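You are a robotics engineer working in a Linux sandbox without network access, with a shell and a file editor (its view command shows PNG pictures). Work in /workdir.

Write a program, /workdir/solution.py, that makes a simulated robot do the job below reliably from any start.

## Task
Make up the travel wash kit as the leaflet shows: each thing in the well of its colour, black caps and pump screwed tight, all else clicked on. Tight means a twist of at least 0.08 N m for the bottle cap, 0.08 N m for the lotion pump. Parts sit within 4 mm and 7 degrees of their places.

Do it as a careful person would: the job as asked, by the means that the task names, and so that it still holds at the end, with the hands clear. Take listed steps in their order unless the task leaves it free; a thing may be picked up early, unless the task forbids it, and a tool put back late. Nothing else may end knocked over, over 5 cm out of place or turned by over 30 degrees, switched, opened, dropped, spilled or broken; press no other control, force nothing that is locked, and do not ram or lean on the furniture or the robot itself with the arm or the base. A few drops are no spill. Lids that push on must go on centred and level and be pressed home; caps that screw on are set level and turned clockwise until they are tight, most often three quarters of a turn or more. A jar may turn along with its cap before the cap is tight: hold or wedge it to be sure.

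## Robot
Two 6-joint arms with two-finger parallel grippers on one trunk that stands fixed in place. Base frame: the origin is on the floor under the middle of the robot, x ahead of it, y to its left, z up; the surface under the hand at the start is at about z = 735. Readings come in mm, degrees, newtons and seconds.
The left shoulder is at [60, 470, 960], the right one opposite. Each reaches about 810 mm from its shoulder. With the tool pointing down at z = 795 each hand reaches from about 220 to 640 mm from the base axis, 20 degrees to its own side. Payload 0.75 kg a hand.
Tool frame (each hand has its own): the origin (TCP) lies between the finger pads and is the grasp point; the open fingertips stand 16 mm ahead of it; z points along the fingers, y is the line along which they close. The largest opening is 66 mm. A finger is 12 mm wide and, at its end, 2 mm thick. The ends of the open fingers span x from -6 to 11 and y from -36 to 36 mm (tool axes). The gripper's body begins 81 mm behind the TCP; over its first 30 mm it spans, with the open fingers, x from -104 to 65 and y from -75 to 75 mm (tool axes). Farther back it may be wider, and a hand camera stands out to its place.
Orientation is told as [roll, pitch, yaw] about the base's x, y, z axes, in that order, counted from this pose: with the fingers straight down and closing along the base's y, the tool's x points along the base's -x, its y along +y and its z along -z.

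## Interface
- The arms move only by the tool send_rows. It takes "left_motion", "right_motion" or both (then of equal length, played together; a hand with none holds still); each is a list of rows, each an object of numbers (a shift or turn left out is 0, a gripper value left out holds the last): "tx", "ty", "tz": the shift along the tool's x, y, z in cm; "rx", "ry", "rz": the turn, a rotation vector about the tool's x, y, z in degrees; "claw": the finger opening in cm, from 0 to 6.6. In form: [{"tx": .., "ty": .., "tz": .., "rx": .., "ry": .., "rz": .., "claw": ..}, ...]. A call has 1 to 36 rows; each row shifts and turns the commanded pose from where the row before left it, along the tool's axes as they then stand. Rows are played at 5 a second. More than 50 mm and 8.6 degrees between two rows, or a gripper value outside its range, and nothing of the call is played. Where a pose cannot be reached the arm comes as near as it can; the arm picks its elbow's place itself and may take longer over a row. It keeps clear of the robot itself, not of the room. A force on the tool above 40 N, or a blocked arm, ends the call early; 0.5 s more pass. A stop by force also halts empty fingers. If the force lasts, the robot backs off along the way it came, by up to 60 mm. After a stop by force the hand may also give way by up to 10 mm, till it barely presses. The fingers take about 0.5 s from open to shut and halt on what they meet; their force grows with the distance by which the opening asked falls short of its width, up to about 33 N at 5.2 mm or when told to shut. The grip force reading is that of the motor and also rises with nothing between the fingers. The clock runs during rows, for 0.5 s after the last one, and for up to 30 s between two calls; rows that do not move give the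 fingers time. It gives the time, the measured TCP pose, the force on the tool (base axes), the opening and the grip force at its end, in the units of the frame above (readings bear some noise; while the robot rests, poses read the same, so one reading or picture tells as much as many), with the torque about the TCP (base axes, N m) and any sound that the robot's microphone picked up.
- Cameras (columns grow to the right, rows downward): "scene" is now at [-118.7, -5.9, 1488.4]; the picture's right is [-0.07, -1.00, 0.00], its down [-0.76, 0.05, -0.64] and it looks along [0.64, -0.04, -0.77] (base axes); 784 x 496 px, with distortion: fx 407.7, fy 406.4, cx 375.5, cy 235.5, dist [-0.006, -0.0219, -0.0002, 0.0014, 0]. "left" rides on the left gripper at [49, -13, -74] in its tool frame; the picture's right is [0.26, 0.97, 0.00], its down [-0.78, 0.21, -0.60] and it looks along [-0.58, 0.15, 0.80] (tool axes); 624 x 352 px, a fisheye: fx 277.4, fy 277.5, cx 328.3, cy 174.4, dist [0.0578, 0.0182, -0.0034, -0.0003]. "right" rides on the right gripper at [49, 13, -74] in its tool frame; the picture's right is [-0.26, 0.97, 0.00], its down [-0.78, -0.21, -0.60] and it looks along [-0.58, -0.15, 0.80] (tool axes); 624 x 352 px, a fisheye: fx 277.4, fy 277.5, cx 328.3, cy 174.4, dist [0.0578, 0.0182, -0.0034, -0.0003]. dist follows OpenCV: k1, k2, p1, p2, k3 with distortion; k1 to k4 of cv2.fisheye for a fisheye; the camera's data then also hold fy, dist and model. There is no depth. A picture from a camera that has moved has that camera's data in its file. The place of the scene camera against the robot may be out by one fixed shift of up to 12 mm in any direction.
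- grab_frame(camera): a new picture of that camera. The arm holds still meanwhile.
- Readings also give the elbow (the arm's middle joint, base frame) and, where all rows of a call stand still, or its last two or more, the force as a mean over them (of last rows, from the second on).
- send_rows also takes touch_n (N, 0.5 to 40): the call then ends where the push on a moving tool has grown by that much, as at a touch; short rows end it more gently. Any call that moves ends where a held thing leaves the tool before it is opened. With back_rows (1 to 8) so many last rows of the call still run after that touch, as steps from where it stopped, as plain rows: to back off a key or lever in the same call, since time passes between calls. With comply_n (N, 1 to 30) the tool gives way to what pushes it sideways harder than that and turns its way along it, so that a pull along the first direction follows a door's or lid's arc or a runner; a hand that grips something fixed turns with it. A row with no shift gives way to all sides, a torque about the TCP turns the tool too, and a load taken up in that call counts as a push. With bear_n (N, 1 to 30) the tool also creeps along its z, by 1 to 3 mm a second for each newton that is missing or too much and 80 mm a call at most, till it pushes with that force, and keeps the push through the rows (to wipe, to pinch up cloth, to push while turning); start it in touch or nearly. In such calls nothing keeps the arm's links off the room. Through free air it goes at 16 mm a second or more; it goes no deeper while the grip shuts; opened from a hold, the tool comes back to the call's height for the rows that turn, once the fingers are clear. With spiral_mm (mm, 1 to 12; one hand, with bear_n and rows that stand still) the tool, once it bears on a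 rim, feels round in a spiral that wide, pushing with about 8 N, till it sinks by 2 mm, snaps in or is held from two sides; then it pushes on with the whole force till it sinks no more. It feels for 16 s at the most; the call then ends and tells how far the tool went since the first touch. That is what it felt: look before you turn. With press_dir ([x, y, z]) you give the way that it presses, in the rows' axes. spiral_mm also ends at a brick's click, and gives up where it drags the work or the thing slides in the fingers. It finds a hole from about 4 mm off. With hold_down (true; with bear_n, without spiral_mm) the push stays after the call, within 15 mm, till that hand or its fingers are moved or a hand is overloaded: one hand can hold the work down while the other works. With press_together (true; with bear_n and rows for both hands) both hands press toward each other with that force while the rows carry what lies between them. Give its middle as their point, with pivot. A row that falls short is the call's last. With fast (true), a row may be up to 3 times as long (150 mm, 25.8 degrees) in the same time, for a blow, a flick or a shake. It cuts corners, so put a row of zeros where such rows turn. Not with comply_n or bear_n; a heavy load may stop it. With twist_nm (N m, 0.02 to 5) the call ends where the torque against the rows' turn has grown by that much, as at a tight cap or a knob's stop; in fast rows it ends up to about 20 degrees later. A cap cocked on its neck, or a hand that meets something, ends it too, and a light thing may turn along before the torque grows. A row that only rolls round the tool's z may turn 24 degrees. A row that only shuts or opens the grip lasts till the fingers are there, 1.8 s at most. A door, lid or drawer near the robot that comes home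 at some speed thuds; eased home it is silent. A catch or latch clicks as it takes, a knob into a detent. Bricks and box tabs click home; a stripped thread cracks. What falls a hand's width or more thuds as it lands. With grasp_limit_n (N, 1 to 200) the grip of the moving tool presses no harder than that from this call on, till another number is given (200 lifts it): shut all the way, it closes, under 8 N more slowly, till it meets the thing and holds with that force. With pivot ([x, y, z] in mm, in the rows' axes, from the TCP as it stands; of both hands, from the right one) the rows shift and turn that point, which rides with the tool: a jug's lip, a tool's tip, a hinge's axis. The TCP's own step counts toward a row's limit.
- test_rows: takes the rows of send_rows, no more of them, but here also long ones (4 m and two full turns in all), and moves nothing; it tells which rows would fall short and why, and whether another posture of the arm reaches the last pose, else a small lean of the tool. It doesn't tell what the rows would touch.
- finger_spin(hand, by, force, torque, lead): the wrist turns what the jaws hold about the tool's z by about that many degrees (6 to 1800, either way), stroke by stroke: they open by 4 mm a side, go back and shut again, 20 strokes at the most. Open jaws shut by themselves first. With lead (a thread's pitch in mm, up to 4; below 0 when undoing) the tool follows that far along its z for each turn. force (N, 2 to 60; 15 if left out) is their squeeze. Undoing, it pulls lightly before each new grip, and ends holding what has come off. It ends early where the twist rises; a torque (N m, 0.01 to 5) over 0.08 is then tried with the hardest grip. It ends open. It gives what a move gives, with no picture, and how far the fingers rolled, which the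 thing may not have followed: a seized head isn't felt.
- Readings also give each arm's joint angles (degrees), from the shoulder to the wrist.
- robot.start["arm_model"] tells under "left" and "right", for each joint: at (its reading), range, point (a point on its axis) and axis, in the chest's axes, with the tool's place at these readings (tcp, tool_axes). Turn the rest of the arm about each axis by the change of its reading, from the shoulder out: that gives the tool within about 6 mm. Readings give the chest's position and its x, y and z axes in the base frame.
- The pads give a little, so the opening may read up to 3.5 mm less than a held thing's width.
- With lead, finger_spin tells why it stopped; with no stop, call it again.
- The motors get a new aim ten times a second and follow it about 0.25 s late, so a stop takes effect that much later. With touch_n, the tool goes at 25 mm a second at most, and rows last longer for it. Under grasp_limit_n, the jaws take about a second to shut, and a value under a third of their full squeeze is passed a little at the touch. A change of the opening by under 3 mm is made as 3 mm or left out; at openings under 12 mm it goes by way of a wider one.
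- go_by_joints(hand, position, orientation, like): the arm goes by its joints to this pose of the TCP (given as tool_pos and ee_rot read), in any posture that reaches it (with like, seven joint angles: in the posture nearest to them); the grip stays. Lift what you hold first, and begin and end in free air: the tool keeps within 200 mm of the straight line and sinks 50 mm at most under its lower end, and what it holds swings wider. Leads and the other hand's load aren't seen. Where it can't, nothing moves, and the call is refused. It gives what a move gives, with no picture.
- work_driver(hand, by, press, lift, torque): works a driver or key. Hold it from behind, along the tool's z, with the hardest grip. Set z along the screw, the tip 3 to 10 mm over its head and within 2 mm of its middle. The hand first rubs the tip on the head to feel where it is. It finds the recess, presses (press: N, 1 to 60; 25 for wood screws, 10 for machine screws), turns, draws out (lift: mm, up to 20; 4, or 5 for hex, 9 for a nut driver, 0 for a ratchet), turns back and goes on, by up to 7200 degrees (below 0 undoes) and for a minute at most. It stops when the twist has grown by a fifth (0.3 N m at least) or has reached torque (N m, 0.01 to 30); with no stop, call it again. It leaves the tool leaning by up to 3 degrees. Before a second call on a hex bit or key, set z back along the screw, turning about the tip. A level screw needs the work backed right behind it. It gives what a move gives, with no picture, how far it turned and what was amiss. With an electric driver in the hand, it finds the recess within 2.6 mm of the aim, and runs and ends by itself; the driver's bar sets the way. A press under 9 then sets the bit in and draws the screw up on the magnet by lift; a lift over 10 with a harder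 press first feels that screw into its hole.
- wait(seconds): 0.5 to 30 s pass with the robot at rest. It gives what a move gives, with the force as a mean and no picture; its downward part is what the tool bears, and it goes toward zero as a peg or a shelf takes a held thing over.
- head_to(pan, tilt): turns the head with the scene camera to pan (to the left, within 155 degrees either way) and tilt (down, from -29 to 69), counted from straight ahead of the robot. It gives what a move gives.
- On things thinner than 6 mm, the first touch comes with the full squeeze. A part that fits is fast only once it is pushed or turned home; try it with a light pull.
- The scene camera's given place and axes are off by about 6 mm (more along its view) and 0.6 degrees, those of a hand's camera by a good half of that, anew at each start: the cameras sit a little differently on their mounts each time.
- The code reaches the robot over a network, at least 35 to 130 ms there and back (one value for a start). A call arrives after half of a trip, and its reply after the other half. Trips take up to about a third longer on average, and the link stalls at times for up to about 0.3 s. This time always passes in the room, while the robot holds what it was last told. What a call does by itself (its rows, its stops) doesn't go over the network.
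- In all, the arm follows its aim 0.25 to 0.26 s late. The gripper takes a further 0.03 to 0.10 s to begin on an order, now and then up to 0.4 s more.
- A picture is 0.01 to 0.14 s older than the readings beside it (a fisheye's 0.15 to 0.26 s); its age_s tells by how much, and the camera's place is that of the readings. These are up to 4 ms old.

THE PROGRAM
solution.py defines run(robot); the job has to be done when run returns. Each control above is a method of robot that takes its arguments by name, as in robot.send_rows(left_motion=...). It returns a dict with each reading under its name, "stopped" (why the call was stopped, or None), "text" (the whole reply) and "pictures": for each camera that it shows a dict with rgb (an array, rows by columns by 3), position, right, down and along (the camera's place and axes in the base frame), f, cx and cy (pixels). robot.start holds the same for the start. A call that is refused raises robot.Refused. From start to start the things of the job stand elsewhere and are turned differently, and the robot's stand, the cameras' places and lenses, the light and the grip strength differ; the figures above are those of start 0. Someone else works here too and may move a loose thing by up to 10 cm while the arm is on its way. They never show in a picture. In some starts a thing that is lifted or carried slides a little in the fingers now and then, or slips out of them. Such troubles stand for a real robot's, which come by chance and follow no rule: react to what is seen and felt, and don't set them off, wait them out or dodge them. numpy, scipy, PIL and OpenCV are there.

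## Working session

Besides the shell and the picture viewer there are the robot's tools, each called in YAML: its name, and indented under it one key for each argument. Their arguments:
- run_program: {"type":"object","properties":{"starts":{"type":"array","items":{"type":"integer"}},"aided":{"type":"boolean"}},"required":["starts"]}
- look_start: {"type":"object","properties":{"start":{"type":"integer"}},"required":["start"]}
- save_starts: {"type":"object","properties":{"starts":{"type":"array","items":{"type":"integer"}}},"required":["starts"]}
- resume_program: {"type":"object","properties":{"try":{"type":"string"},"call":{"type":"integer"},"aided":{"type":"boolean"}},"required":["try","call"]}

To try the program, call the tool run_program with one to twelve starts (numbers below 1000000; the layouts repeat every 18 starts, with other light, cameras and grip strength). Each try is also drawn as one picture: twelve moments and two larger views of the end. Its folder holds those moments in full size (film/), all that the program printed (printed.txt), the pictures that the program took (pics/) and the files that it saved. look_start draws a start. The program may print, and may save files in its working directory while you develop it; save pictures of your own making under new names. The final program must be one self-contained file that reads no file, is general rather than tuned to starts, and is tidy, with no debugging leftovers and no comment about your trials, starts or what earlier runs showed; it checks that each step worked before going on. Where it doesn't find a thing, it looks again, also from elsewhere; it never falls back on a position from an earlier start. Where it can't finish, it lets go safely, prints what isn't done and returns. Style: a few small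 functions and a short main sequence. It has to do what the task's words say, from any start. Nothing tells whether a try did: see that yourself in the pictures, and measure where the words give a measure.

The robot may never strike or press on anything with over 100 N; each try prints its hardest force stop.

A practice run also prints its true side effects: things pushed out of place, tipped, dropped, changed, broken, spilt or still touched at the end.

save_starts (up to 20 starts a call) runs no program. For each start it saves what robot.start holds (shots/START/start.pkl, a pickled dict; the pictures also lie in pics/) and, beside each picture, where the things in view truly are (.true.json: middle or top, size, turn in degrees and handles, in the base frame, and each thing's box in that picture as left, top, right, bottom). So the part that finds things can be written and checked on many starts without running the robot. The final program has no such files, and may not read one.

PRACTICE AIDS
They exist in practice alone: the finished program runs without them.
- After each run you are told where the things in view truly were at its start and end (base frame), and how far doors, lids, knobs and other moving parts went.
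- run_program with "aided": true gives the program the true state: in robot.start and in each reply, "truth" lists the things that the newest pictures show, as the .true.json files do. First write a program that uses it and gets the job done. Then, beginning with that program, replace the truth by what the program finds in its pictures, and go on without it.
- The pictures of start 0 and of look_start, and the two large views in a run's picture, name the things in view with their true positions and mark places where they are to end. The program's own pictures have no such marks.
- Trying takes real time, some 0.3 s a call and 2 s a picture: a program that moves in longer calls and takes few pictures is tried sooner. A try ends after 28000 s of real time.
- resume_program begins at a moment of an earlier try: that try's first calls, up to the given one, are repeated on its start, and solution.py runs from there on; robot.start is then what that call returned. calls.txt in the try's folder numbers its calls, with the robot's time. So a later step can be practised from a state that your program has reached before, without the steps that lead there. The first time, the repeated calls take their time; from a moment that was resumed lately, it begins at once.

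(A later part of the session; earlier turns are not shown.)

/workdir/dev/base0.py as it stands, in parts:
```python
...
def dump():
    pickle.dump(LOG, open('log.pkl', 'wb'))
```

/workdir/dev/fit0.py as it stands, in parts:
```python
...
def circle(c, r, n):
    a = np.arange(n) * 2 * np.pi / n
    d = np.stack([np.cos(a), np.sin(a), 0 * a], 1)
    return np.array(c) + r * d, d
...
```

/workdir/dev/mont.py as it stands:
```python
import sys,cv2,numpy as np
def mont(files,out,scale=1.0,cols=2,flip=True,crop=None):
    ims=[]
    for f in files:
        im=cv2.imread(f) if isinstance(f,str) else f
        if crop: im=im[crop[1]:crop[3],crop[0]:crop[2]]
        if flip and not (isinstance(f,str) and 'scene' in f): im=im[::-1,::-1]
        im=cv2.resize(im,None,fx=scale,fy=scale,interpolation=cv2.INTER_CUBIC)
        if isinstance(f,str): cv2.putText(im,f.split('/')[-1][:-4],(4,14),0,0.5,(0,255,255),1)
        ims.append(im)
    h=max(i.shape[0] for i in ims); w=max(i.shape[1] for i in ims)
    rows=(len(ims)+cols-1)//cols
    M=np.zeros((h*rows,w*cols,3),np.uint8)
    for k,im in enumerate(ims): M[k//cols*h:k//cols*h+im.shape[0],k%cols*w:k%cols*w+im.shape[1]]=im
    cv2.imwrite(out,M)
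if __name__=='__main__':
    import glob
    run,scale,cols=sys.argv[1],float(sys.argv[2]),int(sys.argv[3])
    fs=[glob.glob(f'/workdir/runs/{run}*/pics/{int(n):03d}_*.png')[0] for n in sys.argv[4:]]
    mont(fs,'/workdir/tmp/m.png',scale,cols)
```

View /workdir/tmp/m1.png

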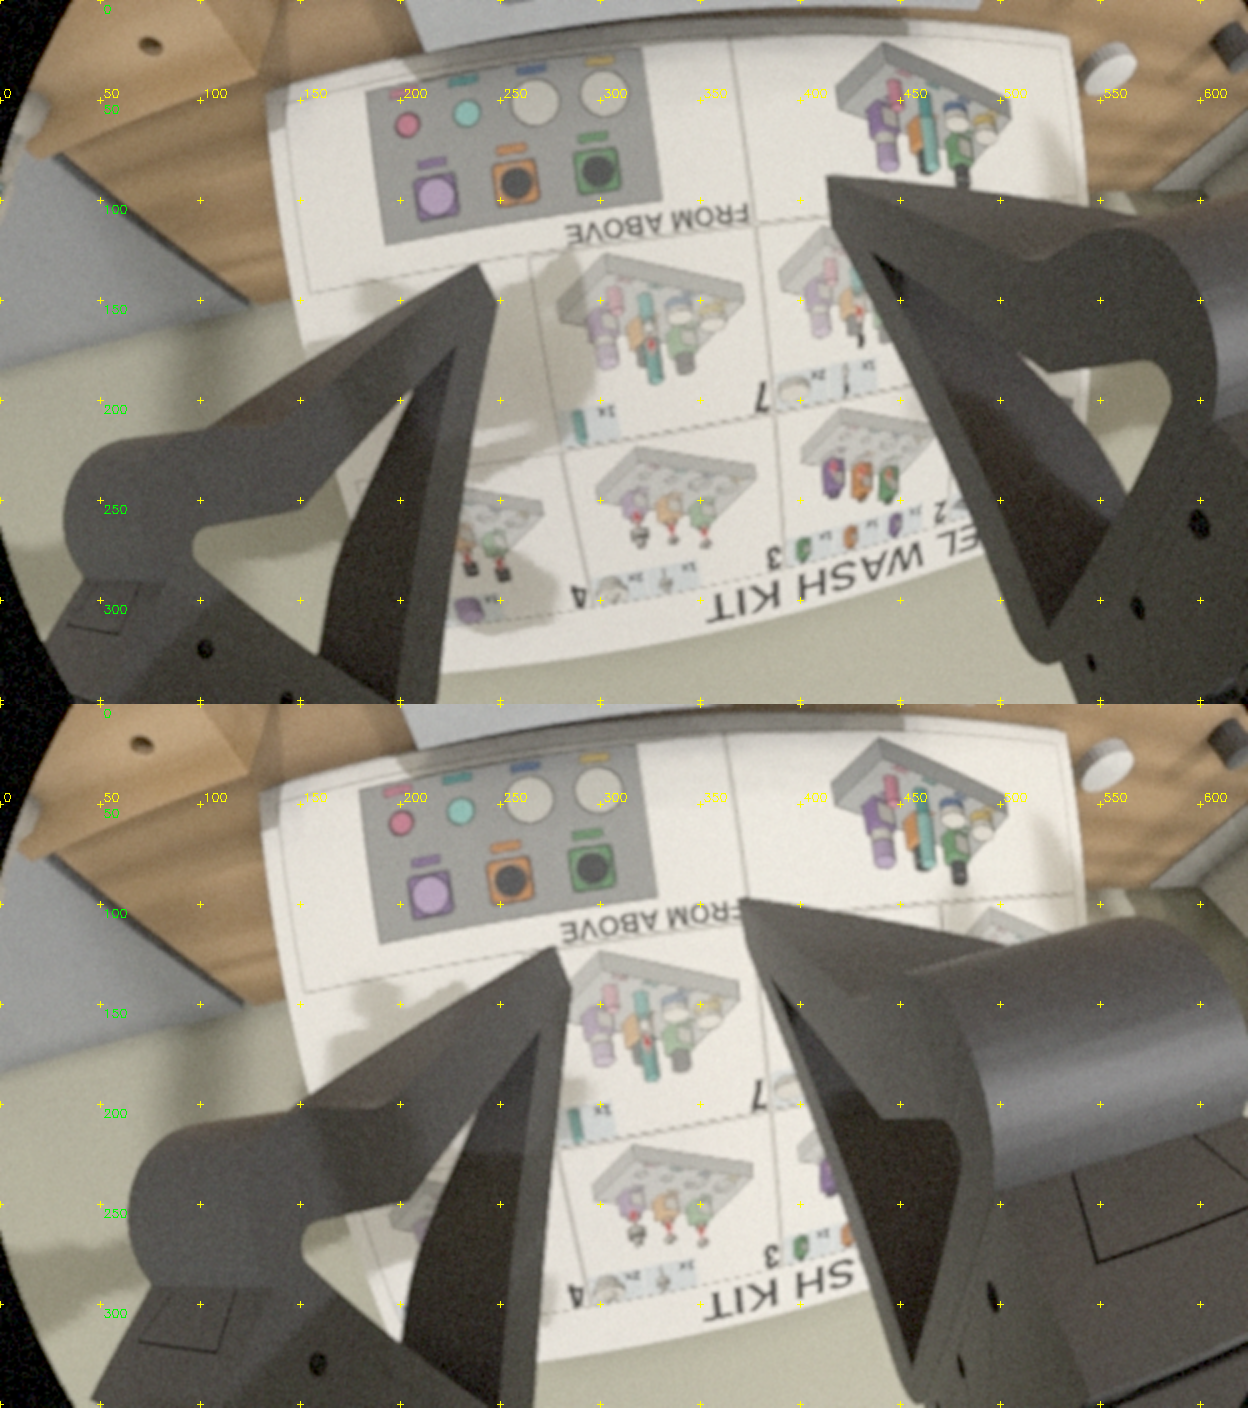

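```bash
cd /workdir; mkdir -p src; cat > src/a_geometry.py <<'E'
"""Makes up the travel wash kit in the order of its leaflet.

Lengths are in mm, angles in degrees, forces in N; poses are 4 x 4 matrices in the base frame.
"""
import itertools
from dataclasses import dataclass, field

import cv2
import numpy as np
from scipy.optimize import least_squares
from scipy.spatial.transform import Rotation

TABLE_Z = 735.0
X, Y, Z = np.eye(3)


# ---------------------------------------------------------------- poses

def pose(p=(0, 0, 0), R=np.eye(3)):
    T = np.eye(4)
    T[:3, :3], T[:3, 3] = R, p
    return T


def turn(axis, angle):
    x, y, z = axis
    K = np.array([[0, -z, y], [z, 0, -x], [-y, x, 0]])
    a = np.radians(angle)
    return np.eye(3) + np.sin(a) * K + (1 - np.cos(a)) * K @ K


def from_rotvec(v):
    angle = np.linalg.norm(v)
    return turn(v / angle, angle) if angle > 1e-9 else np.eye(3)


def to_rotvec(R):
    return np.degrees(Rotation.from_matrix(R).as_rotvec())


def inverse(T):
    return pose(-T[:3, :3].T @ T[:3, 3], T[:3, :3].T)


def apply(T, points):
    return np.asarray(points, float) @ T[:3, :3].T + T[:3, 3]


def shifted(T, by):
    return pose(T[:3, 3] + by, T[:3, :3])


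def nudged(T, step):
    """T shifted by step[:3] and turned about its own origin by step[3:], both in its own axes."""
    return T @ pose(step[:3], from_rotvec(np.asarray(step[3:6], float)))


def between(A, B, share):
    R = A[:3, :3] @ from_rotvec(to_rotvec(A[:3, :3].T @ B[:3, :3]) * share)
    return pose(A[:3, 3] + share * (B[:3, 3] - A[:3, 3]), R)


def unit(v):
    return v / (np.linalg.norm(v, axis=-1, keepdims=True) + 1e-12)


def heading(v):
    return np.degrees(np.arctan2(v[1], v[0]))


def tilt(T):
    return np.degrees(np.arccos(np.clip(T[2, 2], -1, 1)))


def gap(A, B):
    return np.linalg.norm(A[:3, 3] - B[:3, 3])


# ---------------------------------------------------------------- arm kinematics

SHOULDER = {"left": np.array([60.0, 470, 960]), "right": np.array([60.0, -470, 960])}
UPPER_ARM, FOREARM, HAND, ELBOW_SET = 305.85, 300.05, 199.65, 11.24
JOINT_LOW = np.array([-170, -100, 26, -168, -100, -170])
JOINT_HIGH = np.array([170, 66, 174, 168, 120, 170])
DOWN = np.diag([-1.0, 1, -1])


def hand_axes(yaw, lean=0.0):
    """Tool axes with the fingers leaning from straight down toward the heading yaw."""
    return turn(Z, yaw) @ turn(Y, -lean) @ DOWN


def chain(side, q):
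    """The tool's pose, and a point on and the direction of each joint's axis."""
    waist = turn(Z, q[0])
    elbow = SHOULDER[side] + waist @ turn(Y, q[1] + ELBOW_SET)[:, 2] * UPPER_ARM
    forearm = waist @ turn(Y, q[1] + q[2]) @ turn(Z, q[3])
    wrist = elbow + forearm[:, 2] * FOREARM
    R = forearm @ turn(Y, q[4]) @ turn(Z, q[5])
    points = np.array([SHOULDER[side], SHOULDER[side], elbow, wrist, wrist, wrist])
    axes = np.array([Z, waist[:, 1], waist[:, 1], forearm[:, 2], forearm[:, 1], R[:, 2]])
    return pose(wrist + R[:, 2] * HAND, R), points, axes


def forward(side, q):
    return chain(side, q)[0]


def backward(side, T, near=np.zeros(6)):
    """Joint angles for a tool pose, with the forearm's roll nearest to that in near; None if out of reach."""
    wrist = T[:3, 3] - T[:3, 2] * HAND - SHOULDER[side]
    d = np.linalg.norm(wrist)
    if not 60 < d < UPPER_ARM + FOREARM:
        return None
    slope = np.arccos(wrist[2] / d)
    upper = np.degrees(slope - np.arccos((UPPER_ARM ** 2 + d * d - FOREARM ** 2) / (2 * UPPER_ARM * d))) - ELBOW_SET
    fore = np.degrees(slope + np.arccos((FOREARM ** 2 + d * d - UPPER_ARM ** 2) / (2 * FOREARM * d)))
    M = (turn(Z, heading(wrist)) @ turn(Y, fore)).T @ T[:3, :3]
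    bend = np.degrees(np.arccos(np.clip(M[2, 2], -1, 1)))
    options = [np.array([heading(wrist), upper, fore - upper, heading(s * M[:2, 2]), s * bend,
                         heading([-s * M[2, 0], s * M[2, 1]])]) for s in (1, -1)]
    return min(options, key=lambda q: abs(q[3] - near[3]))


def joint_torques(side, q, force, at):
    """Torques (N m) that make the arm push with this force at this point."""
    _, points, axes = chain(side, q)
    return np.cross(axes, at - points) @ force / 1000


def weight_torques(side, q):
    """Torques (N m) of a kilogram in the middle of each link."""
    T, points, _ = chain(side, q)
    middles = (points[1:4] + [points[2], points[3], T[:3, 3]]) / 2
    return sum(joint_torques(side, q, -9.81 * Z, m) * (np.arange(6) < n) for m, n in zip(middles, (2, 3, 6)))


E
cat > src/b_view.py <<'E'
# ---------------------------------------------------------------- pictures

class View:
    """A picture with its lens and the pose T of its camera."""

    def __init__(self, picture):
        self.rgb = cv2.GaussianBlur(np.asarray(picture["rgb"], np.float32), (0, 0), 0.6)
        self.size = np.array(self.rgb.shape[1::-1])
        axes = np.column_stack([picture["right"], picture["down"], picture["along"]])
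        self.T = pose(picture["position"], Rotation.from_matrix(axes).as_matrix())
        self.focal = np.array([picture["f"], picture["fy"]])
        self.centre = np.array([picture["cx"], picture["cy"]])
        self.dist = np.array(picture["dist"], float)
        self.fisheye = picture["model"] == "fisheye"
        self.clear = np.ones(self.rgb.shape[:2], np.float32)

    @property
    def eye(self):
        return self.T[:3, 3]

    def pixels(self, points):
        return self.project((points - self.eye) @ self.T[:3, :3])

    def project(self, local):
        k = self.dist
        if self.fisheye:
            r = np.hypot(local[..., 0], local[..., 1]) + 1e-9
            a = np.arctan2(r, local[..., 2])
            s = np.minimum(a * a, 2.5)
            xy = local[..., :2] * (a * (1 + s * (k[0] + s * (k[1] + s * (k[2] + s * k[3])))) / r)[..., None]
        else:
            depth = np.maximum(local[..., 2], 1.0)
            x, y = local[..., 0] / depth, local[..., 1] / depth
            s = np.minimum(x * x + y * y, 2.0)
            grow = 1 + s * (k[0] + s * (k[1] + s * k[4]))
            xy = np.stack([x * grow + 2 * k[2] * x * y + k[3] * (s + 2 * x * x),
                           y * grow + 2 * k[3] * x * y + k[2] * (s + 2 * y * y)], -1)
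        return xy * self.focal + self.centre

    def sees(self, points):
        return sample(self.clear, self.pixels(points)) > 0.99

    def paint(self, image, points, value):
        """Fills the convex hull of the points in an image."""
        uv = np.clip(self.pixels(points), -2000, 2000).astype(np.int32)
        cv2.fillConvexPoly(image, cv2.convexHull(uv), value)


def sample(image, uv):
    """Interpolated values at pixel positions of any shape; 0 outside the image."""
    flat = uv.reshape(-1, 2).astype(np.float32)
    padded = np.vstack([flat, np.zeros((512 - len(flat) % 512, 2), np.float32)]).reshape(-1, 512, 2)
    values = cv2.remap(image, padded, None, cv2.INTER_LINEAR).reshape(-1, *image.shape[2:])
    return values[:len(flat)].reshape(uv.shape[:-1] + image.shape[2:])


# ---------------------------------------------------------------- fitting a model's edges to a picture

def find_edges(view, edges, reach, likeness=None):
    """Looks across each edge (point, direction, outward normal) for the step in the picture.

    Returns where it lies, the normal in the picture, whether the place is in sight and whether a step
    was found. With likeness, a map of the model's colour, only steps with that colour inside count.
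    """
    points, along, outward = edges[:, 0], edges[:, 1], edges[:, 2]
    uv = view.pixels(points)
    tangent = unit(view.pixels(points + 0.2 * along) - uv)
    normal = tangent[:, ::-1] * [1, -1]
    normal *= np.where(np.sum(normal * (view.pixels(points + 0.2 * outward) - uv), 1) < 0, -1, 1)[:, None]
    offsets = np.arange(-reach - 2, reach + 2.01, 0.5)
    across = uv[:, None] + offsets[:, None] * normal[:, None]
    profile = sum(sample(view.rgb, across + k * tangent[:, None]) for k in (-1, 0, 1)) / 3
    step = np.linalg.norm(profile[:, 4:] - profile[:, :-4], axis=2)
    across, offsets = across[:, 2:-2], offsets[2:-2]
    peak = np.zeros(step.shape, bool)
    peak[:, 1:-1] = (step[:, 1:-1] >= step[:, 2:]) & (step[:, 1:-1] >= step[:, :-2]) & (step[:, 1:-1] > 5)
    score = peak * np.sqrt(step) * np.exp(-0.5 * (offsets / reach) ** 2) * (sample(view.clear, across) > 0.99)
    if likeness is not None:
        inside, outside = (sample(likeness, across + k * normal[:, None]) for k in (-2, 2))
        score *= (inside > 0.15) * (inside + np.maximum(inside - outside, 0))
    best = np.clip(score.argmax(1), 1, len(offsets) - 2)
    a, b, c = (step[np.arange(len(best)), best + k] for k in (-1, 0, 1))
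    offset = offsets[best] + np.clip(0.25 * (a - c) / np.minimum(a - 2 * b + c, -1e-6), -0.5, 0.5)
    in_sight = sample(view.clear, uv) > 0.99
    return uv + offset[:, None] * normal, normal, in_sight, in_sight & (score.max(1) > 0)


def robust_step(errors, spread, scale):
    """The parameters that bring errors(parameters) to zero, in spite of outliers, with a prior spread."""
    free = np.flatnonzero(spread)
    x = np.zeros(len(spread))
    for k in range(8):
        r = errors(x)
        if k % 4 == 0:
            J = np.column_stack([(errors(x + 0.01 * np.eye(len(x))[i]) - r) / 0.01 for i in free])
        weight = 1 / (1 + (r / scale) ** 2) / max(scale, 0.7) ** 2
        prior = np.asarray(spread, float)[free] ** -2
        x[free] -= np.linalg.solve(J.T @ (J * weight[:, None]) + np.diag(prior), J.T @ (r * weight) + prior * x[free])
    return x


def fit(views, outline, guess, spread, reaches=(6, 4, 3, 2), colour=None):
    """The pose at which outline(eye) lies on the pictures' edges, and the share of it that was found.

    spread tells how far the pose may be from guess along and about its own axes; 0 holds it.
    """
    T, share, count = guess, 0.0, 0
    for reach in reaches:
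        matches, in_sight = [], 0
        for view in views:
            edges = outline(apply(inverse(T), view.eye))
            if len(edges):
                likeness = view.likeness(colour) if colour else None
                uv, normal, seen, found = find_edges(view, placed(T, edges), reach, likeness)
                matches.append((view, edges[found, 0], uv[found], normal[found]))
                in_sight += seen.sum()
        if sum(len(m[1]) for m in matches) < 8:
            return guess, 0.0, 0

        def errors(x):
            return np.concatenate([np.sum((v.pixels(apply(nudged(guess, x), P)) - uv) * n, 1) for v, P, uv, n in matches])

        start = inverse(guess) @ T
        x = robust_step(errors, spread, reach / 5, np.r_[start[:3, 3], to_rotvec(start[:3, :3])])
        T, count = nudged(guess, x), np.sum(np.abs(errors(x)) < 1.0)
        share = count / in_sight
    return T, share, count


def placed(T, edges):
    moved = edges @ T[:3, :3].T
    moved[:, 0] += T[:3, 3]
    return moved


def line_edges(a, b, outward, step=4.0):
    n = max(2, round(np.linalg.norm(b - a) / step) + 1)
    return np.array([[a + s * (b - a), unit(b - a), outward] for s in np.linspace(0, 1, n)])


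def rectangle_edges(centre, half, corner, axes=(X, Y)):
    sides = [(s * half[i] * axes[i] + centre, (half[1 - i] - corner) * axes[1 - i], s * axes[i])
             for i in (0, 1) for s in (1, -1)]
    return np.vstack([line_edges(middle - run, middle + run, out) for middle, run, out in sides])


def circle_edges(centre, radius, n=24):
    out = np.array([turn(Z, 360 * k / n)[:, 0] for k in range(n)])
    return np.stack([centre + radius * out, np.cross(Z, out), out], 1)


E
python3 - <<'E'
import re
p='/workdir/src/b_view.py'; s=open(p).read()
s=s.replace('def robust_step(errors, spread, scale):','def robust_fit(errors, spread, scale, start):').replace("    x = np.zeros(len(spread))\n","    x = np.array(start, float)\n").replace('x = robust_step(','x = robust_fit(')
open(p,'w').write(s)
E
cat > src/c_caddy.py <<'E'
# ---------------------------------------------------------------- the caddy
# Its frame lies in the middle of its top: x to the right, y away from the robot.

CADDY_HALF, CADDY_HEIGHT = np.array([115.0, 65.0]), 32.0
WELLS = {  # colour: x, y, half width, y of its colour bar, the bar's colour against the caddy's grey
    "green": (-66, 34, 17.55, 6.25, (0.45, 0.9, 0.45)), "orange": (0, 34, 17.55, 6.25, (1.4, 0.8, 0.4)),
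    "purple": (66, 34, 17.55, 6.25, (0.8, 0.5, 1.0)), "yellow": (-80, -29, 19.5, -56.7, (1.4, 1.15, 0.45)),
    "blue": (-24, -29, 19.5, -56.7, (0.35, 0.5, 1.0)), "teal": (32, -29, 10.4, -56.7, (0.3, 0.9, 0.85)),
    "pink": (82, -29, 10.4, -56.7, (1.4, 0.7, 0.85))}


def caddy_edges():
    edges = [rectangle_edges(0 * X, CADDY_HALF, 3)]
    for x, y, half, bar_y, _ in WELLS.values():
        middle = np.array([x, y, 0.0])
        edges.append(rectangle_edges(middle, (half, half), 5) if y > 0 else circle_edges(middle, half))
        edges.append(rectangle_edges(np.array([x, bar_y, 0.0]), (11.9, 3.4), 2.5))
    return np.vstack(edges)


CADDY_EDGES = caddy_edges()


def plane_grid(half, step):
    x, y = np.meshgrid(np.arange(-half[0], half[0] + 0.1, step), np.arange(-half[1], half[1] + 0.1, step))
    return np.stack([x, y, 0 * x], -1)


def caddy_picture(grid):
    x, y = grid[..., 0], grid[..., 1]
    picture = np.ones(grid.shape, np.float32)
    for wx, wy, half, bar_y, colour in WELLS.values():
        picture[(np.maximum(abs(x - wx), abs(y - wy)) if wy > 0 else np.hypot(x - wx, y - wy)) < half] = 0.45
        picture[(abs(x - wx) < 12) & (abs(y - bar_y) < 3.5)] = colour
    return picture


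def details(picture):
    """What is left of a picture without its brightness, its colour cast and its broad shadows."""
    log = np.log(picture + 0.15 * np.median(picture) + 1e-3).astype(np.float32)
    fine = cv2.GaussianBlur(log, (0, 0), 1.0) - cv2.GaussianBlur(log, (0, 0), 5.0)
    return np.clip(2 * fine - fine.mean(2, keepdims=True), -0.4, 0.4)


def search_caddy(view, around, margin, yaws, scales):
    """The caddy's rough pose, from matching its top against the picture seen from above."""
    model = details(caddy_picture(plane_grid(CADDY_HALF, 2.0)))
    grid = plane_grid(CADDY_HALF + margin, 2.0)
    best = (-1.0, around)
    for yaw, scale in itertools.product(yaws, scales):
        T = pose(view.eye + (around[:3, 3] - view.eye) * scale, around[:3, :3] @ turn(Z, yaw))
        uv = view.pixels(apply(T, grid))
        seen = cv2.erode(sample(view.clear, uv), np.ones((5, 5)))[..., None]
        match = cv2.matchTemplate(details(sample(view.rgb, uv)) * seen, model, cv2.TM_CCORR)
        _, score, _, (column, row) = cv2.minMaxLoc(match)
        if score > best[0]:
            best = (score, T @ pose(np.r_[2.0 * np.array([column, row]) - margin, 0]))
    return best[1]


def fit_caddy(view, guess, spread=(8, 8, 8, 5, 5, 5), reaches=(6, 4, 3, 2)):
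    return fit([view], lambda eye: CADDY_EDGES, guess, spread, reaches)


E
cat > dev/lib.py <<'E'
import glob, pickle, sys, time, json
for _f in sorted(glob.glob('/workdir/src/*.py')): exec(compile(open(_f).read(), _f, 'exec'))
sys.path.insert(0,'/workdir/dev')
from mont import mont
np.set_printoptions(precision=2, suppress=True, linewidth=200)
def reading_pose(side, r):
    return pose(r[side+'_tool_pos'], Rotation.from_euler('xyz', r[side+'_ee_rot'], degrees=True).as_matrix() @ DOWN)
def reading_q(side, r):
    q=np.delete(np.array(r[side+'_joint angles']),2)*([-1,1,1,-1,1,-1] if side=='left' else 1)
    return q
def truth_caddy(truth):
    t=[t for t in truth if 'caddy' in t['name']][0]
    return pose(np.array(t['centre'])+[0,0,16],turn(Z,t['yaw']))
E
cat > dev/b1.py <<'E'
exec(open('dev/lib.py').read())
OUT={}
for run in ['004_start0','004_start1','004_start2','004_start5','005_start0','005_start1','005_start6']:
    LOG=pickle.load(open(f'runs/{run}/log.pkl','rb')); C=truth_caddy(LOG[0][1]['truth'])
    for side in ('left','right'):
        S=[(LOG[i-1][1],d['pictures'][side],d.get('tag','caddy')) for i,(k,d) in enumerate(LOG) if k=='pic' and side in d['pictures'] and LOG[i-1][0]=='move']
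        S2=[s for s in S if s[2]=='caddy']
        mx=np.percentile([p['rgb'].max(2) for m,p,_ in S2],80,axis=0)
        mask=cv2.dilate(cv2.morphologyEx((mx<75).astype(np.uint8),cv2.MORPH_CLOSE,np.ones((25,25),np.uint8)),np.ones((7,7)))
        res=[];t=time.time()
        for m,p,tag in S2:
            v=View(p); v.clear=(1-mask).astype(np.float32); v.clear[:3]=v.clear[-3:]=v.clear[:,:3]=v.clear[:,-3:]=0
            G=search_caddy(v,C,50,(-6,-3,0,3,6),(.92,.96,1,1.04,1.08))
            T,share,n=fit_caddy(v,G)
            res.append(dict(r=m['r'],nominal=v.T,true=C@inverse(T)@v.T,share=share,n=n))
        OUT[run,side]=res
        print(run,side,np.array([r['share'] for r in res]),round((time.time()-t)/len(S2),2))
pickle.dump(OUT,open('tmp/poses2.pkl','wb'))
E
python3 dev/b1.py
```

```text
004_start0 left [0.99 0.99 1.   0.99 0.99 1.   0.96 1.   0.99 1.   0.98 0.98 1.   0.95 1.   0.96] 0.13
004_start0 right [0.99 0.97 0.98 1.   1.   0.97 1.   1.   0.97 1.   0.99 1.   1.   1.   0.99 0.99] 0.12
004_start1 left [1.   1.   0.98 0.99 0.3  0.99 1.   0.99 1.   1.   1.   1.   1.   1.   1.   0.99] 0.12
004_start1 right [1.   1.   0.93 1.   1.   1.   1.   1.   1.   1.   1.   0.99 1.   0.95 1.   1.  ] 0.13
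004_start2 left [1.   1.   1.   1.   1.   1.   0.96 1.   0.99 1.   0.99 1.   1.   1.   1.   1.  ] 0.13
004_start2 right [1.   1.   0.99 1.   1.   1.   1.   1.   1.   1.   0.99 0.97 0.99 1.   1.   1.  ] 0.12
004_start5 left [0.99 1.   1.   1.   1.   1.   1.   0.99 1.   1.   0.98 1.   1.   0.96 0.98 1.  ] 0.13
004_start5 right [1.   1.   1.   0.99 0.98 0.96 1.   1.   1.   0.93 0.95 0.97 0.99 0.99 1.   1.  ] 0.13
005_start0 left [0.99 0.99 1.   0.99 0.99 1.   0.96 1.  ] 0.13
005_start0 right [1.   1.   1.   0.99 1.   0.99 1.   0.99] 0.13
005_start1 left [1.   1.   0.98 0.99 0.32 0.99 1.   0.99] 0.12
005_start1 right [0.99 1.   1.   0.99 1.   1.   1.   0.94] 0.13
005_start6 left [1.   1.   1.   1.   0.99 1.   1.   0.99] 0.13
005_start6 right [1.   1.   0.99 1.   1.   1.   1.   1.  ] 0.13
```

```bash
cd /workdir; cat > dev/b2.py <<'E'
exec(open('dev/lib.py').read())
OUT=pickle.load(open('tmp/poses2.pkl','rb'))
def model(side,r,nominal,x):
    Tm=reading_pose(side,r); q=backward(side,Tm,reading_q(side,r))
    dq=x[:6]+x[15:21]*(weight_torques(side,q)-[0,8,4,0,0,0])
    tool=forward(side,q+dq)
    return tool, pose(x[6:9],np.eye(3))@ nudged(inverse(Tm)@nominal,np.r_[0,0,0,x[9:12]])
SP=np.r_[2,1,1,4,3,4,3,3,3,.4,.4,.4,.3,.3,.3,0,.1,.1,0,.3,0]
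def resid(side,S,x):
    out=[]
    for d in S:
        tool,mount=model(side,d['r'],d['nominal'],x); c=tool@mount
        t=pose([480+x[12],x[13],0],turn(Z,x[14]))@pose([-480,0,0])@d['true']
        out+=[apply(c,[0,0,100])-apply(t,[0,0,100]),to_rotvec(c[:3,:3]@t[:3,:3].T)*3]
    return np.concatenate(out)/.4
CAL={}
if __name__=='__main__':
  for (run,side),S in OUT.items():
    if run<'005': continue
    S=[d for d in S+OUT.get(('004'+run[3:],side),[])[8:] if d['share']>.9]
    s=least_squares(lambda x:np.r_[resid(side,S,x*SP),x],np.zeros(21)); x=s.x*SP; CAL[run,side]=x
    print(run,side,len(S),s.fun[:-21].reshape(-1,6).std(0)*.4,x[:12],x[[16,17,19]])
  pickle.dump(CAL,open('tmp/cal.pkl','wb'))
  LOG=pickle.load(open(f'runs/005_start0/log.pkl','rb'))
  F=[(LOG[i-1][1],d) for i,(k,d) in enumerate(LOG) if k=='pic' and d['tag']=='finger']
  v=View(F[7][1]['pictures']['right']); v.T=model('right',F[7][0]['r'],v.T,CAL['005_start0','right'])[1]; print(v.T)
  pts={'A':[(-1,66,239,132),(1,66,414,87.5),(-1,34,277.5,120.5),(1,34,370,96.5)],'B':[(-1,66,248.5,152),(1,66,416,114),(-1,34,286,141),(1,34,373,120)],
   'hole tip':[(-1,66,228,173),(1,66,436,126),(-1,34,269.5,164),(1,34,386,135)],'base':[(1,66,523,331),(1,34,459,350)],'knuckle base':[(-1,66,42,290),(-1,34,76,290),(1,66,606,213),(1,34,497,242)],
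   'notch':[(-1,66,150,212),(-1,34,198,202),(1,66,518,131)],'knuckle outer':[(-1,66,101,215),(-1,34,145,203)],'screw':[(-1,66,102.5,324),(-1,34,159,329.5),(1,66,600,262),(1,34,497,296)]}
  for k,P in pts.items():
    s=least_squares(lambda p:np.concatenate([v.pixels(np.array([p[0],sg*(w/2+p[1]),p[2]]))-[a,b] for sg,w,a,b in P]),[0,0,0.]); print(k,s.x,s.fun)
E
python3 dev/b2.py
```

```text
005_start0 left 16 [0.32 0.57 0.22 0.29 0.3  0.2 ] [-0.35 -0.87  0.86 -0.31 -2.09  2.68 -3.79  1.05  1.78  0.07  0.32  0.29] [ 0.04  0.12 -0.22]
005_start0 right 16 [0.31 0.36 0.48 0.18 0.29 0.19] [ 0.39 -0.63  0.68  0.29 -1.77  1.5  -3.36 -0.45 -0.72  0.   -0.    0.01] [ 0.04 -0.02 -0.04]
005_start1 left 15 [0.44 0.33 0.38 0.26 0.32 0.12] [ 1.54  0.55 -0.65 -2.63  3.32  0.71  4.13 -5.5  -8.08  0.17  0.13  0.2 ] [-0.03  0.05  0.09]
005_start1 right 16 [0.61 0.68 0.63 0.19 0.32 0.24] [-1.32 -1.29  0.96  4.68 -0.67  3.08  2.99 -2.56  1.64 -0.15  0.29  0.32] [ 0.05  0.   -0.2 ]
005_start6 left 8 [0.14 0.07 0.18 0.07 0.26 0.1 ] [ 0.07 -0.15  0.42 -0.47 -0.8  -2.92  3.36 -1.27 -4.06 -0.32 -0.08 -0.08] [-0.01  0.02 -0.13]
005_start6 right 8 [0.28 0.2  0.44 0.18 0.13 0.25] [-0.73 -1.18  1.12  2.51 -0.76  0.35 -0.5  -0.3   1.99 -0.51  0.14  0.11] [ 0.05 -0.02 -0.12]
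[[ -0.26  -0.78  -0.57  45.92]
 [  0.97  -0.21  -0.15  12.13]
 [ -0.    -0.59   0.8  -75.4 ]
 [  0.     0.     0.     1.  ]]
A [ 8.36  0.55 17.74] [-0.12 -1.1  -0.22  0.57 -0.59 -0.22  0.19  0.82]
B [-0.48 -0.17 16.1 ] [-0.03 -0.64 -0.35 -1.61 -0.02  0.83  0.25  1.43]
hole tip [ 2.52  1.98 -1.53] [-0.33 -0.12  0.44 -0.2   0.46 -1.32  0.29  1.36]
base [-22.68   7.66 -56.86] [ 0.25  0.79 -0.18 -0.79]
knuckle base [ 27.23   3.31 -63.17] [  4.85  -0.34  28.37   1.73  29.68 -13.72  -6.83   3.47]
notch [ 13.4   11.86 -29.44] [ 0.2  -0.83 -1.07 -0.89 -0.13  1.64]
knuckle outer [ 21.96  16.36 -38.53] [-0.18 -0.75  0.16  0.66]
screw [ 12.68   7.61 -61.16] [-0.33  0.62  0.58  0.6   0.1  -0.76 -0.09 -0.21]
```

```bash
cd /workdir; cat > dev/b3.py <<'E'
exec(open('dev/b2.py').read().split("if __name__")[0])
CAL=pickle.load(open('tmp/cal.pkl','rb')); keys=list(CAL)
# lines: (x,y) at z=14 and z=-35 for the back edge and the outer edge; (y,z) at x=1 and x=7 for the tip
g0=np.array([-1.1,.1,-16,5.4, 9.2,1.6,21,15.4, 0,16.3,.4,17.5])
def fedges(g,w):
    out=[]
    for s in (1,-1):
        m=lambda x,y,z:np.array([x,s*(w/2+y),z])
        L=lambda a,b,o,n:np.array([[a+t*(b-a),unit(b-a),o] for t in np.linspace(0,1,n)])
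        out+=[L(m(g[0],g[1],14),m(g[2],g[3],-35),-X,16),L(m(g[4],g[5],14),m(g[4]+(g[6]-g[4])*.7,g[5]+(g[7]-g[5])*.7,14-49*.7),X,12),L(m(1.5,g[8],g[9]),m(6.5,g[10],g[11]),Z,4)]
    return np.vstack(out)
V={}
for run,side in keys:
    LOG=pickle.load(open(f'runs/{run}/log.pkl','rb'))
    for i,(k,d) in enumerate(LOG):
        if k=='pic' and d['tag']=='finger' and side in d['pictures']:
            r=LOG[i-1][1]['r']; w=r[side+'_grip_width']
            if w>30:
                v=View(d['pictures'][side]); v.nom=v.T; v.r=r; v.w=w; V.setdefault((run,side),[]).append(v)
SS={k:[d for d in OUT[k]+OUT.get(('004'+k[0][3:],k[1]),[])[8:] if d['share']>.9] for k in keys}
g=g0.copy(); XS={k:CAL[k].copy() for k in keys}
for reach in (10,5,3,2,2):
    M={}
    for k in keys:
        for v in V[k]:
            v.T=model(k[1],v.r,v.nom,XS[k])[1]; v.m=find_edges(v,fedges(g,v.w),reach)
    def fres(k,g,x):
        out=[]; E={}
        for v in V[k]:
            v.T=model(k[1],v.r,v.nom,x)[1]; uv,n,_,ok=v.m
            out.append(np.sum((v.pixels(fedges(g,v.w)[:,0])-uv)*n,1)[ok])
        r=np.concatenate(out); s=reach/6
        return np.sign(r)*s*np.sqrt(np.log1p((r/s)**2))/.6
    def blk(k,g,x): return np.r_[fres(k,g,x*SP),resid(k[1],SS[k],x*SP),x]
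    for it in range(2):
        n=12+21*len(keys); H=np.zeros((n,n)); b=np.zeros(n); H[:12,:12]=np.eye(12)*.05
        for i,k in enumerate(keys):
            x=np.divide(XS[k],SP,out=np.zeros(21),where=SP>0); r=blk(k,g,x)
            J=np.column_stack([(blk(k,g+.01*e,x)-r)/.01 for e in np.eye(12)]+[(blk(k,g,x+.003*e)-r)/.003 for e in np.eye(21)])
            idx=np.r_[:12,12+21*i:33+21*i]; H[np.ix_(idx,idx)]+=J.T@J; b[idx]+=J.T@r
        d=-np.linalg.solve(H,b); g+=d[:12]
        for i,k in enumerate(keys): XS[k]+=d[12+21*i:33+21*i]*SP
    print(reach,g,[round(np.median(np.abs(fres(k,g,XS[k])))*.6,2) for k in keys])
for k in keys: print(k,XS[k][:12],XS[k][:12]-CAL[k][:12],resid(k[1],SS[k],XS[k]).reshape(-1,6).std(0)*.4)
pickle.dump(XS,open('tmp/cal2.pkl','wb'))
E
time python3 dev/b3.py
```

```text
10 [ -2.94   0.33 -11.77   4.19   9.     2.11  19.46  20.54   0.    16.9    0.04  16.99] [np.float64(1.32), np.float64(0.89), np.float64(0.55), np.float64(2.45), np.float64(0.53), np.float64(1.16)]
5 [ -3.09   0.47 -14.75   4.15   8.95   3.77  18.96  24.48   0.    17.32   0.06  17.42] [np.float64(0.51), np.float64(0.3), np.float64(0.27), np.float64(0.62), np.float64(0.34), np.float64(0.42)]
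3 [ -1.98   0.13 -18.34   4.73   9.45   2.9   19.45  23.98  -0.11  16.84  -0.08  16.92] [np.float64(0.25), np.float64(0.25), np.float64(0.24), np.float64(0.12), np.float64(0.19), np.float64(0.32)]
2 [ -1.95   0.17 -19.01   4.92   9.54   2.79  19.59  23.87  -0.06  17.07  -0.01  17.19] [np.float64(0.25), np.float64(0.24), np.float64(0.21), np.float64(0.13), np.float64(0.17), np.float64(0.28)]
2 [ -2.     0.19 -19.13   4.95   9.5    2.86  19.58  23.9   -0.03  17.15   0.01  17.25] [np.float64(0.25), np.float64(0.24), np.float64(0.2), np.float64(0.12), np.float64(0.16), np.float64(0.28)]
('005_start0', 'left') [-0.38 -0.87  0.84 -0.32 -2.06  3.02 -3.94  1.34  1.72  0.05  0.47  0.06] [-0.03  0.   -0.02 -0.01  0.03  0.35 -0.15  0.29 -0.06 -0.02  0.15 -0.23] [0.33 0.57 0.25 0.29 0.31 0.21]
('005_start0', 'right') [ 0.39 -0.74  0.73  0.3  -1.75  1.43 -3.5  -0.25 -0.05 -0.   -0.1   0.09] [ 0.   -0.11  0.05  0.01  0.02 -0.08 -0.14  0.2   0.67 -0.   -0.09  0.08] [0.35 0.4  0.47 0.17 0.29 0.18]
('005_start1', 'left') [ 1.55  0.33 -0.65 -2.59  3.37  1.1   4.8  -5.99 -6.48  0.2   0.37 -0.17] [ 0.01 -0.22  0.    0.04  0.05  0.39  0.67 -0.49  1.59  0.04  0.24 -0.36] [0.61 0.39 0.36 0.31 0.38 0.1 ]
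('005_start1', 'right') [-1.36 -1.06  0.9   4.74 -0.72  3.21  2.89 -1.94  0.2  -0.23  0.31  0.22] [-0.04  0.23 -0.05  0.05 -0.05  0.13 -0.1   0.62 -1.43 -0.08  0.02 -0.1 ] [0.49 0.71 0.64 0.26 0.29 0.28]
('005_start6', 'left') [ 0.11 -0.33  0.46 -0.48 -0.73 -2.87  3.78 -1.61 -2.59 -0.32  0.   -0.14] [ 0.04 -0.18  0.04 -0.01  0.07  0.05  0.42 -0.35  1.46  0.01  0.08 -0.05] [0.26 0.26 0.18 0.08 0.29 0.12]
('005_start6', 'right') [-0.73 -0.96  0.97  2.51 -0.76  0.11 -0.3  -0.01  0.8  -0.55  0.02  0.3 ] [-0.    0.23 -0.15  0.   -0.   -0.25  0.2   0.29 -1.2  -0.04 -0.12  0.18] [0.29 0.22 0.45 0.16 0.17 0.27]
real	0m25.304s
user	0m25.214s
sys	0m0.219s
```

```bash
cd /workdir; cat > src/d_hand.py <<'E'
# ---------------------------------------------------------------- the fingers
# Given for the finger on the tool's +y side, with y counted from its gripping face.

FINGER_PIECES = [
    [(-1, 0, 17.3), (8.9, 0, 17.3), (8.9, 1.6, 17.3), (-1, 1.6, 17.3), (-19.2, 5, -35), (14.5, 5, -35),
     (19.8, 24, -35), (-12, 24, -35)],
    [(-19.2, 5, -35), (-25, 7, -54), (-22, 8, -60), (-12, 30, -60), (15, 5, -33), (20, 25, -34), (20, 8, -80),
     (20, 34, -80), (-5, 8, -80)],
    [(x, y, z) for x, z in ((14, -33), (21, -37), (25, -44), (25.5, -51), (22.5, -58), (14, -60)) for y in (5.5, 32)]]


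def finger_points(points, width, side):
    return (np.array(points, float) + [0, width / 2, 0]) * [1, side, 1]


def finger_edges(width):
    lines = [((-2.0, 0.19, 14), (-19.13, 4.95, -35), -X), ((9.5, 2.86, 14), (16.56, 17.59, -20.3), X),
             ((1.5, 0, 17.15), (6.5, 0, 17.25), Z)]
    return np.vstack([line_edges(*finger_points([a, b], width, side), out, 2.5)
                      for a, b, out in lines for side in (1, -1)])


def hide_fingers(view, tool, width):
    """Marks what the fingers and the rim of the fisheye hide."""
    hidden = np.zeros(view.rgb.shape[:2], np.uint8)
    for piece, side in itertools.product(FINGER_PIECES, (1, -1)):
        corners = apply(tool, finger_points(piece, width, side))
        view.paint(hidden, np.linspace(corners[:, None], corners[None], 5).reshape(-1, 3), 1)
    rows, columns = np.indices(hidden.shape)
    hidden[np.hypot(columns - view.centre[0], rows - view.centre[1]) > 1.09 * view.focal[0]] = 1
    hidden[[0, -1]] = hidden[:, [0, -1]] = 1
    view.clear = 1 - cv2.dilate(hidden, np.ones((5, 5))).astype(np.float32)


E
cat > dev/b4.py <<'E'
exec(open('dev/b2.py').read().split("if __name__")[0])
XS=pickle.load(open('tmp/cal2.pkl','rb')); ims=[]
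for run,side in [('005_start0','right'),('005_start1','left')]:
    LOG=pickle.load(open(f'runs/{run}/log.pkl','rb'))
    for i,(k,d) in enumerate(LOG):
        if k=='pic' and d['tag']=='finger' and side in d['pictures']:
            r=LOG[i-1][1]['r']; w=r[side+'_grip_width']
            if round(w) not in (66,34,20) or len(ims)%3==0 and w<60 or (len(ims)%3 and w>60): continue
            v=View(d['pictures'][side]); v.T=model(side,r,v.T,XS[run,side])[1]; hide_fingers(v,np.eye(4),w)
            im=(255*(v.rgb[:,:,::-1]/255.)**.6).astype(np.uint8).copy()
            cv2.drawContours(im,cv2.findContours((v.clear>.5).astype(np.uint8),cv2.RETR_LIST,cv2.CHAIN_APPROX_NONE)[0],-1,(0,0,255))
            for p in v.pixels(finger_edges(w)[:,0]): cv2.circle(im,tuple(np.round(p).astype(int)),1,(0,255,0),-1)
            ims.append(im)
            if len(ims)%3==0: break
mont(ims[:6],'tmp/m1.png',.85,3)
E
python3 dev/b4.py
```

```text
(no output)
```

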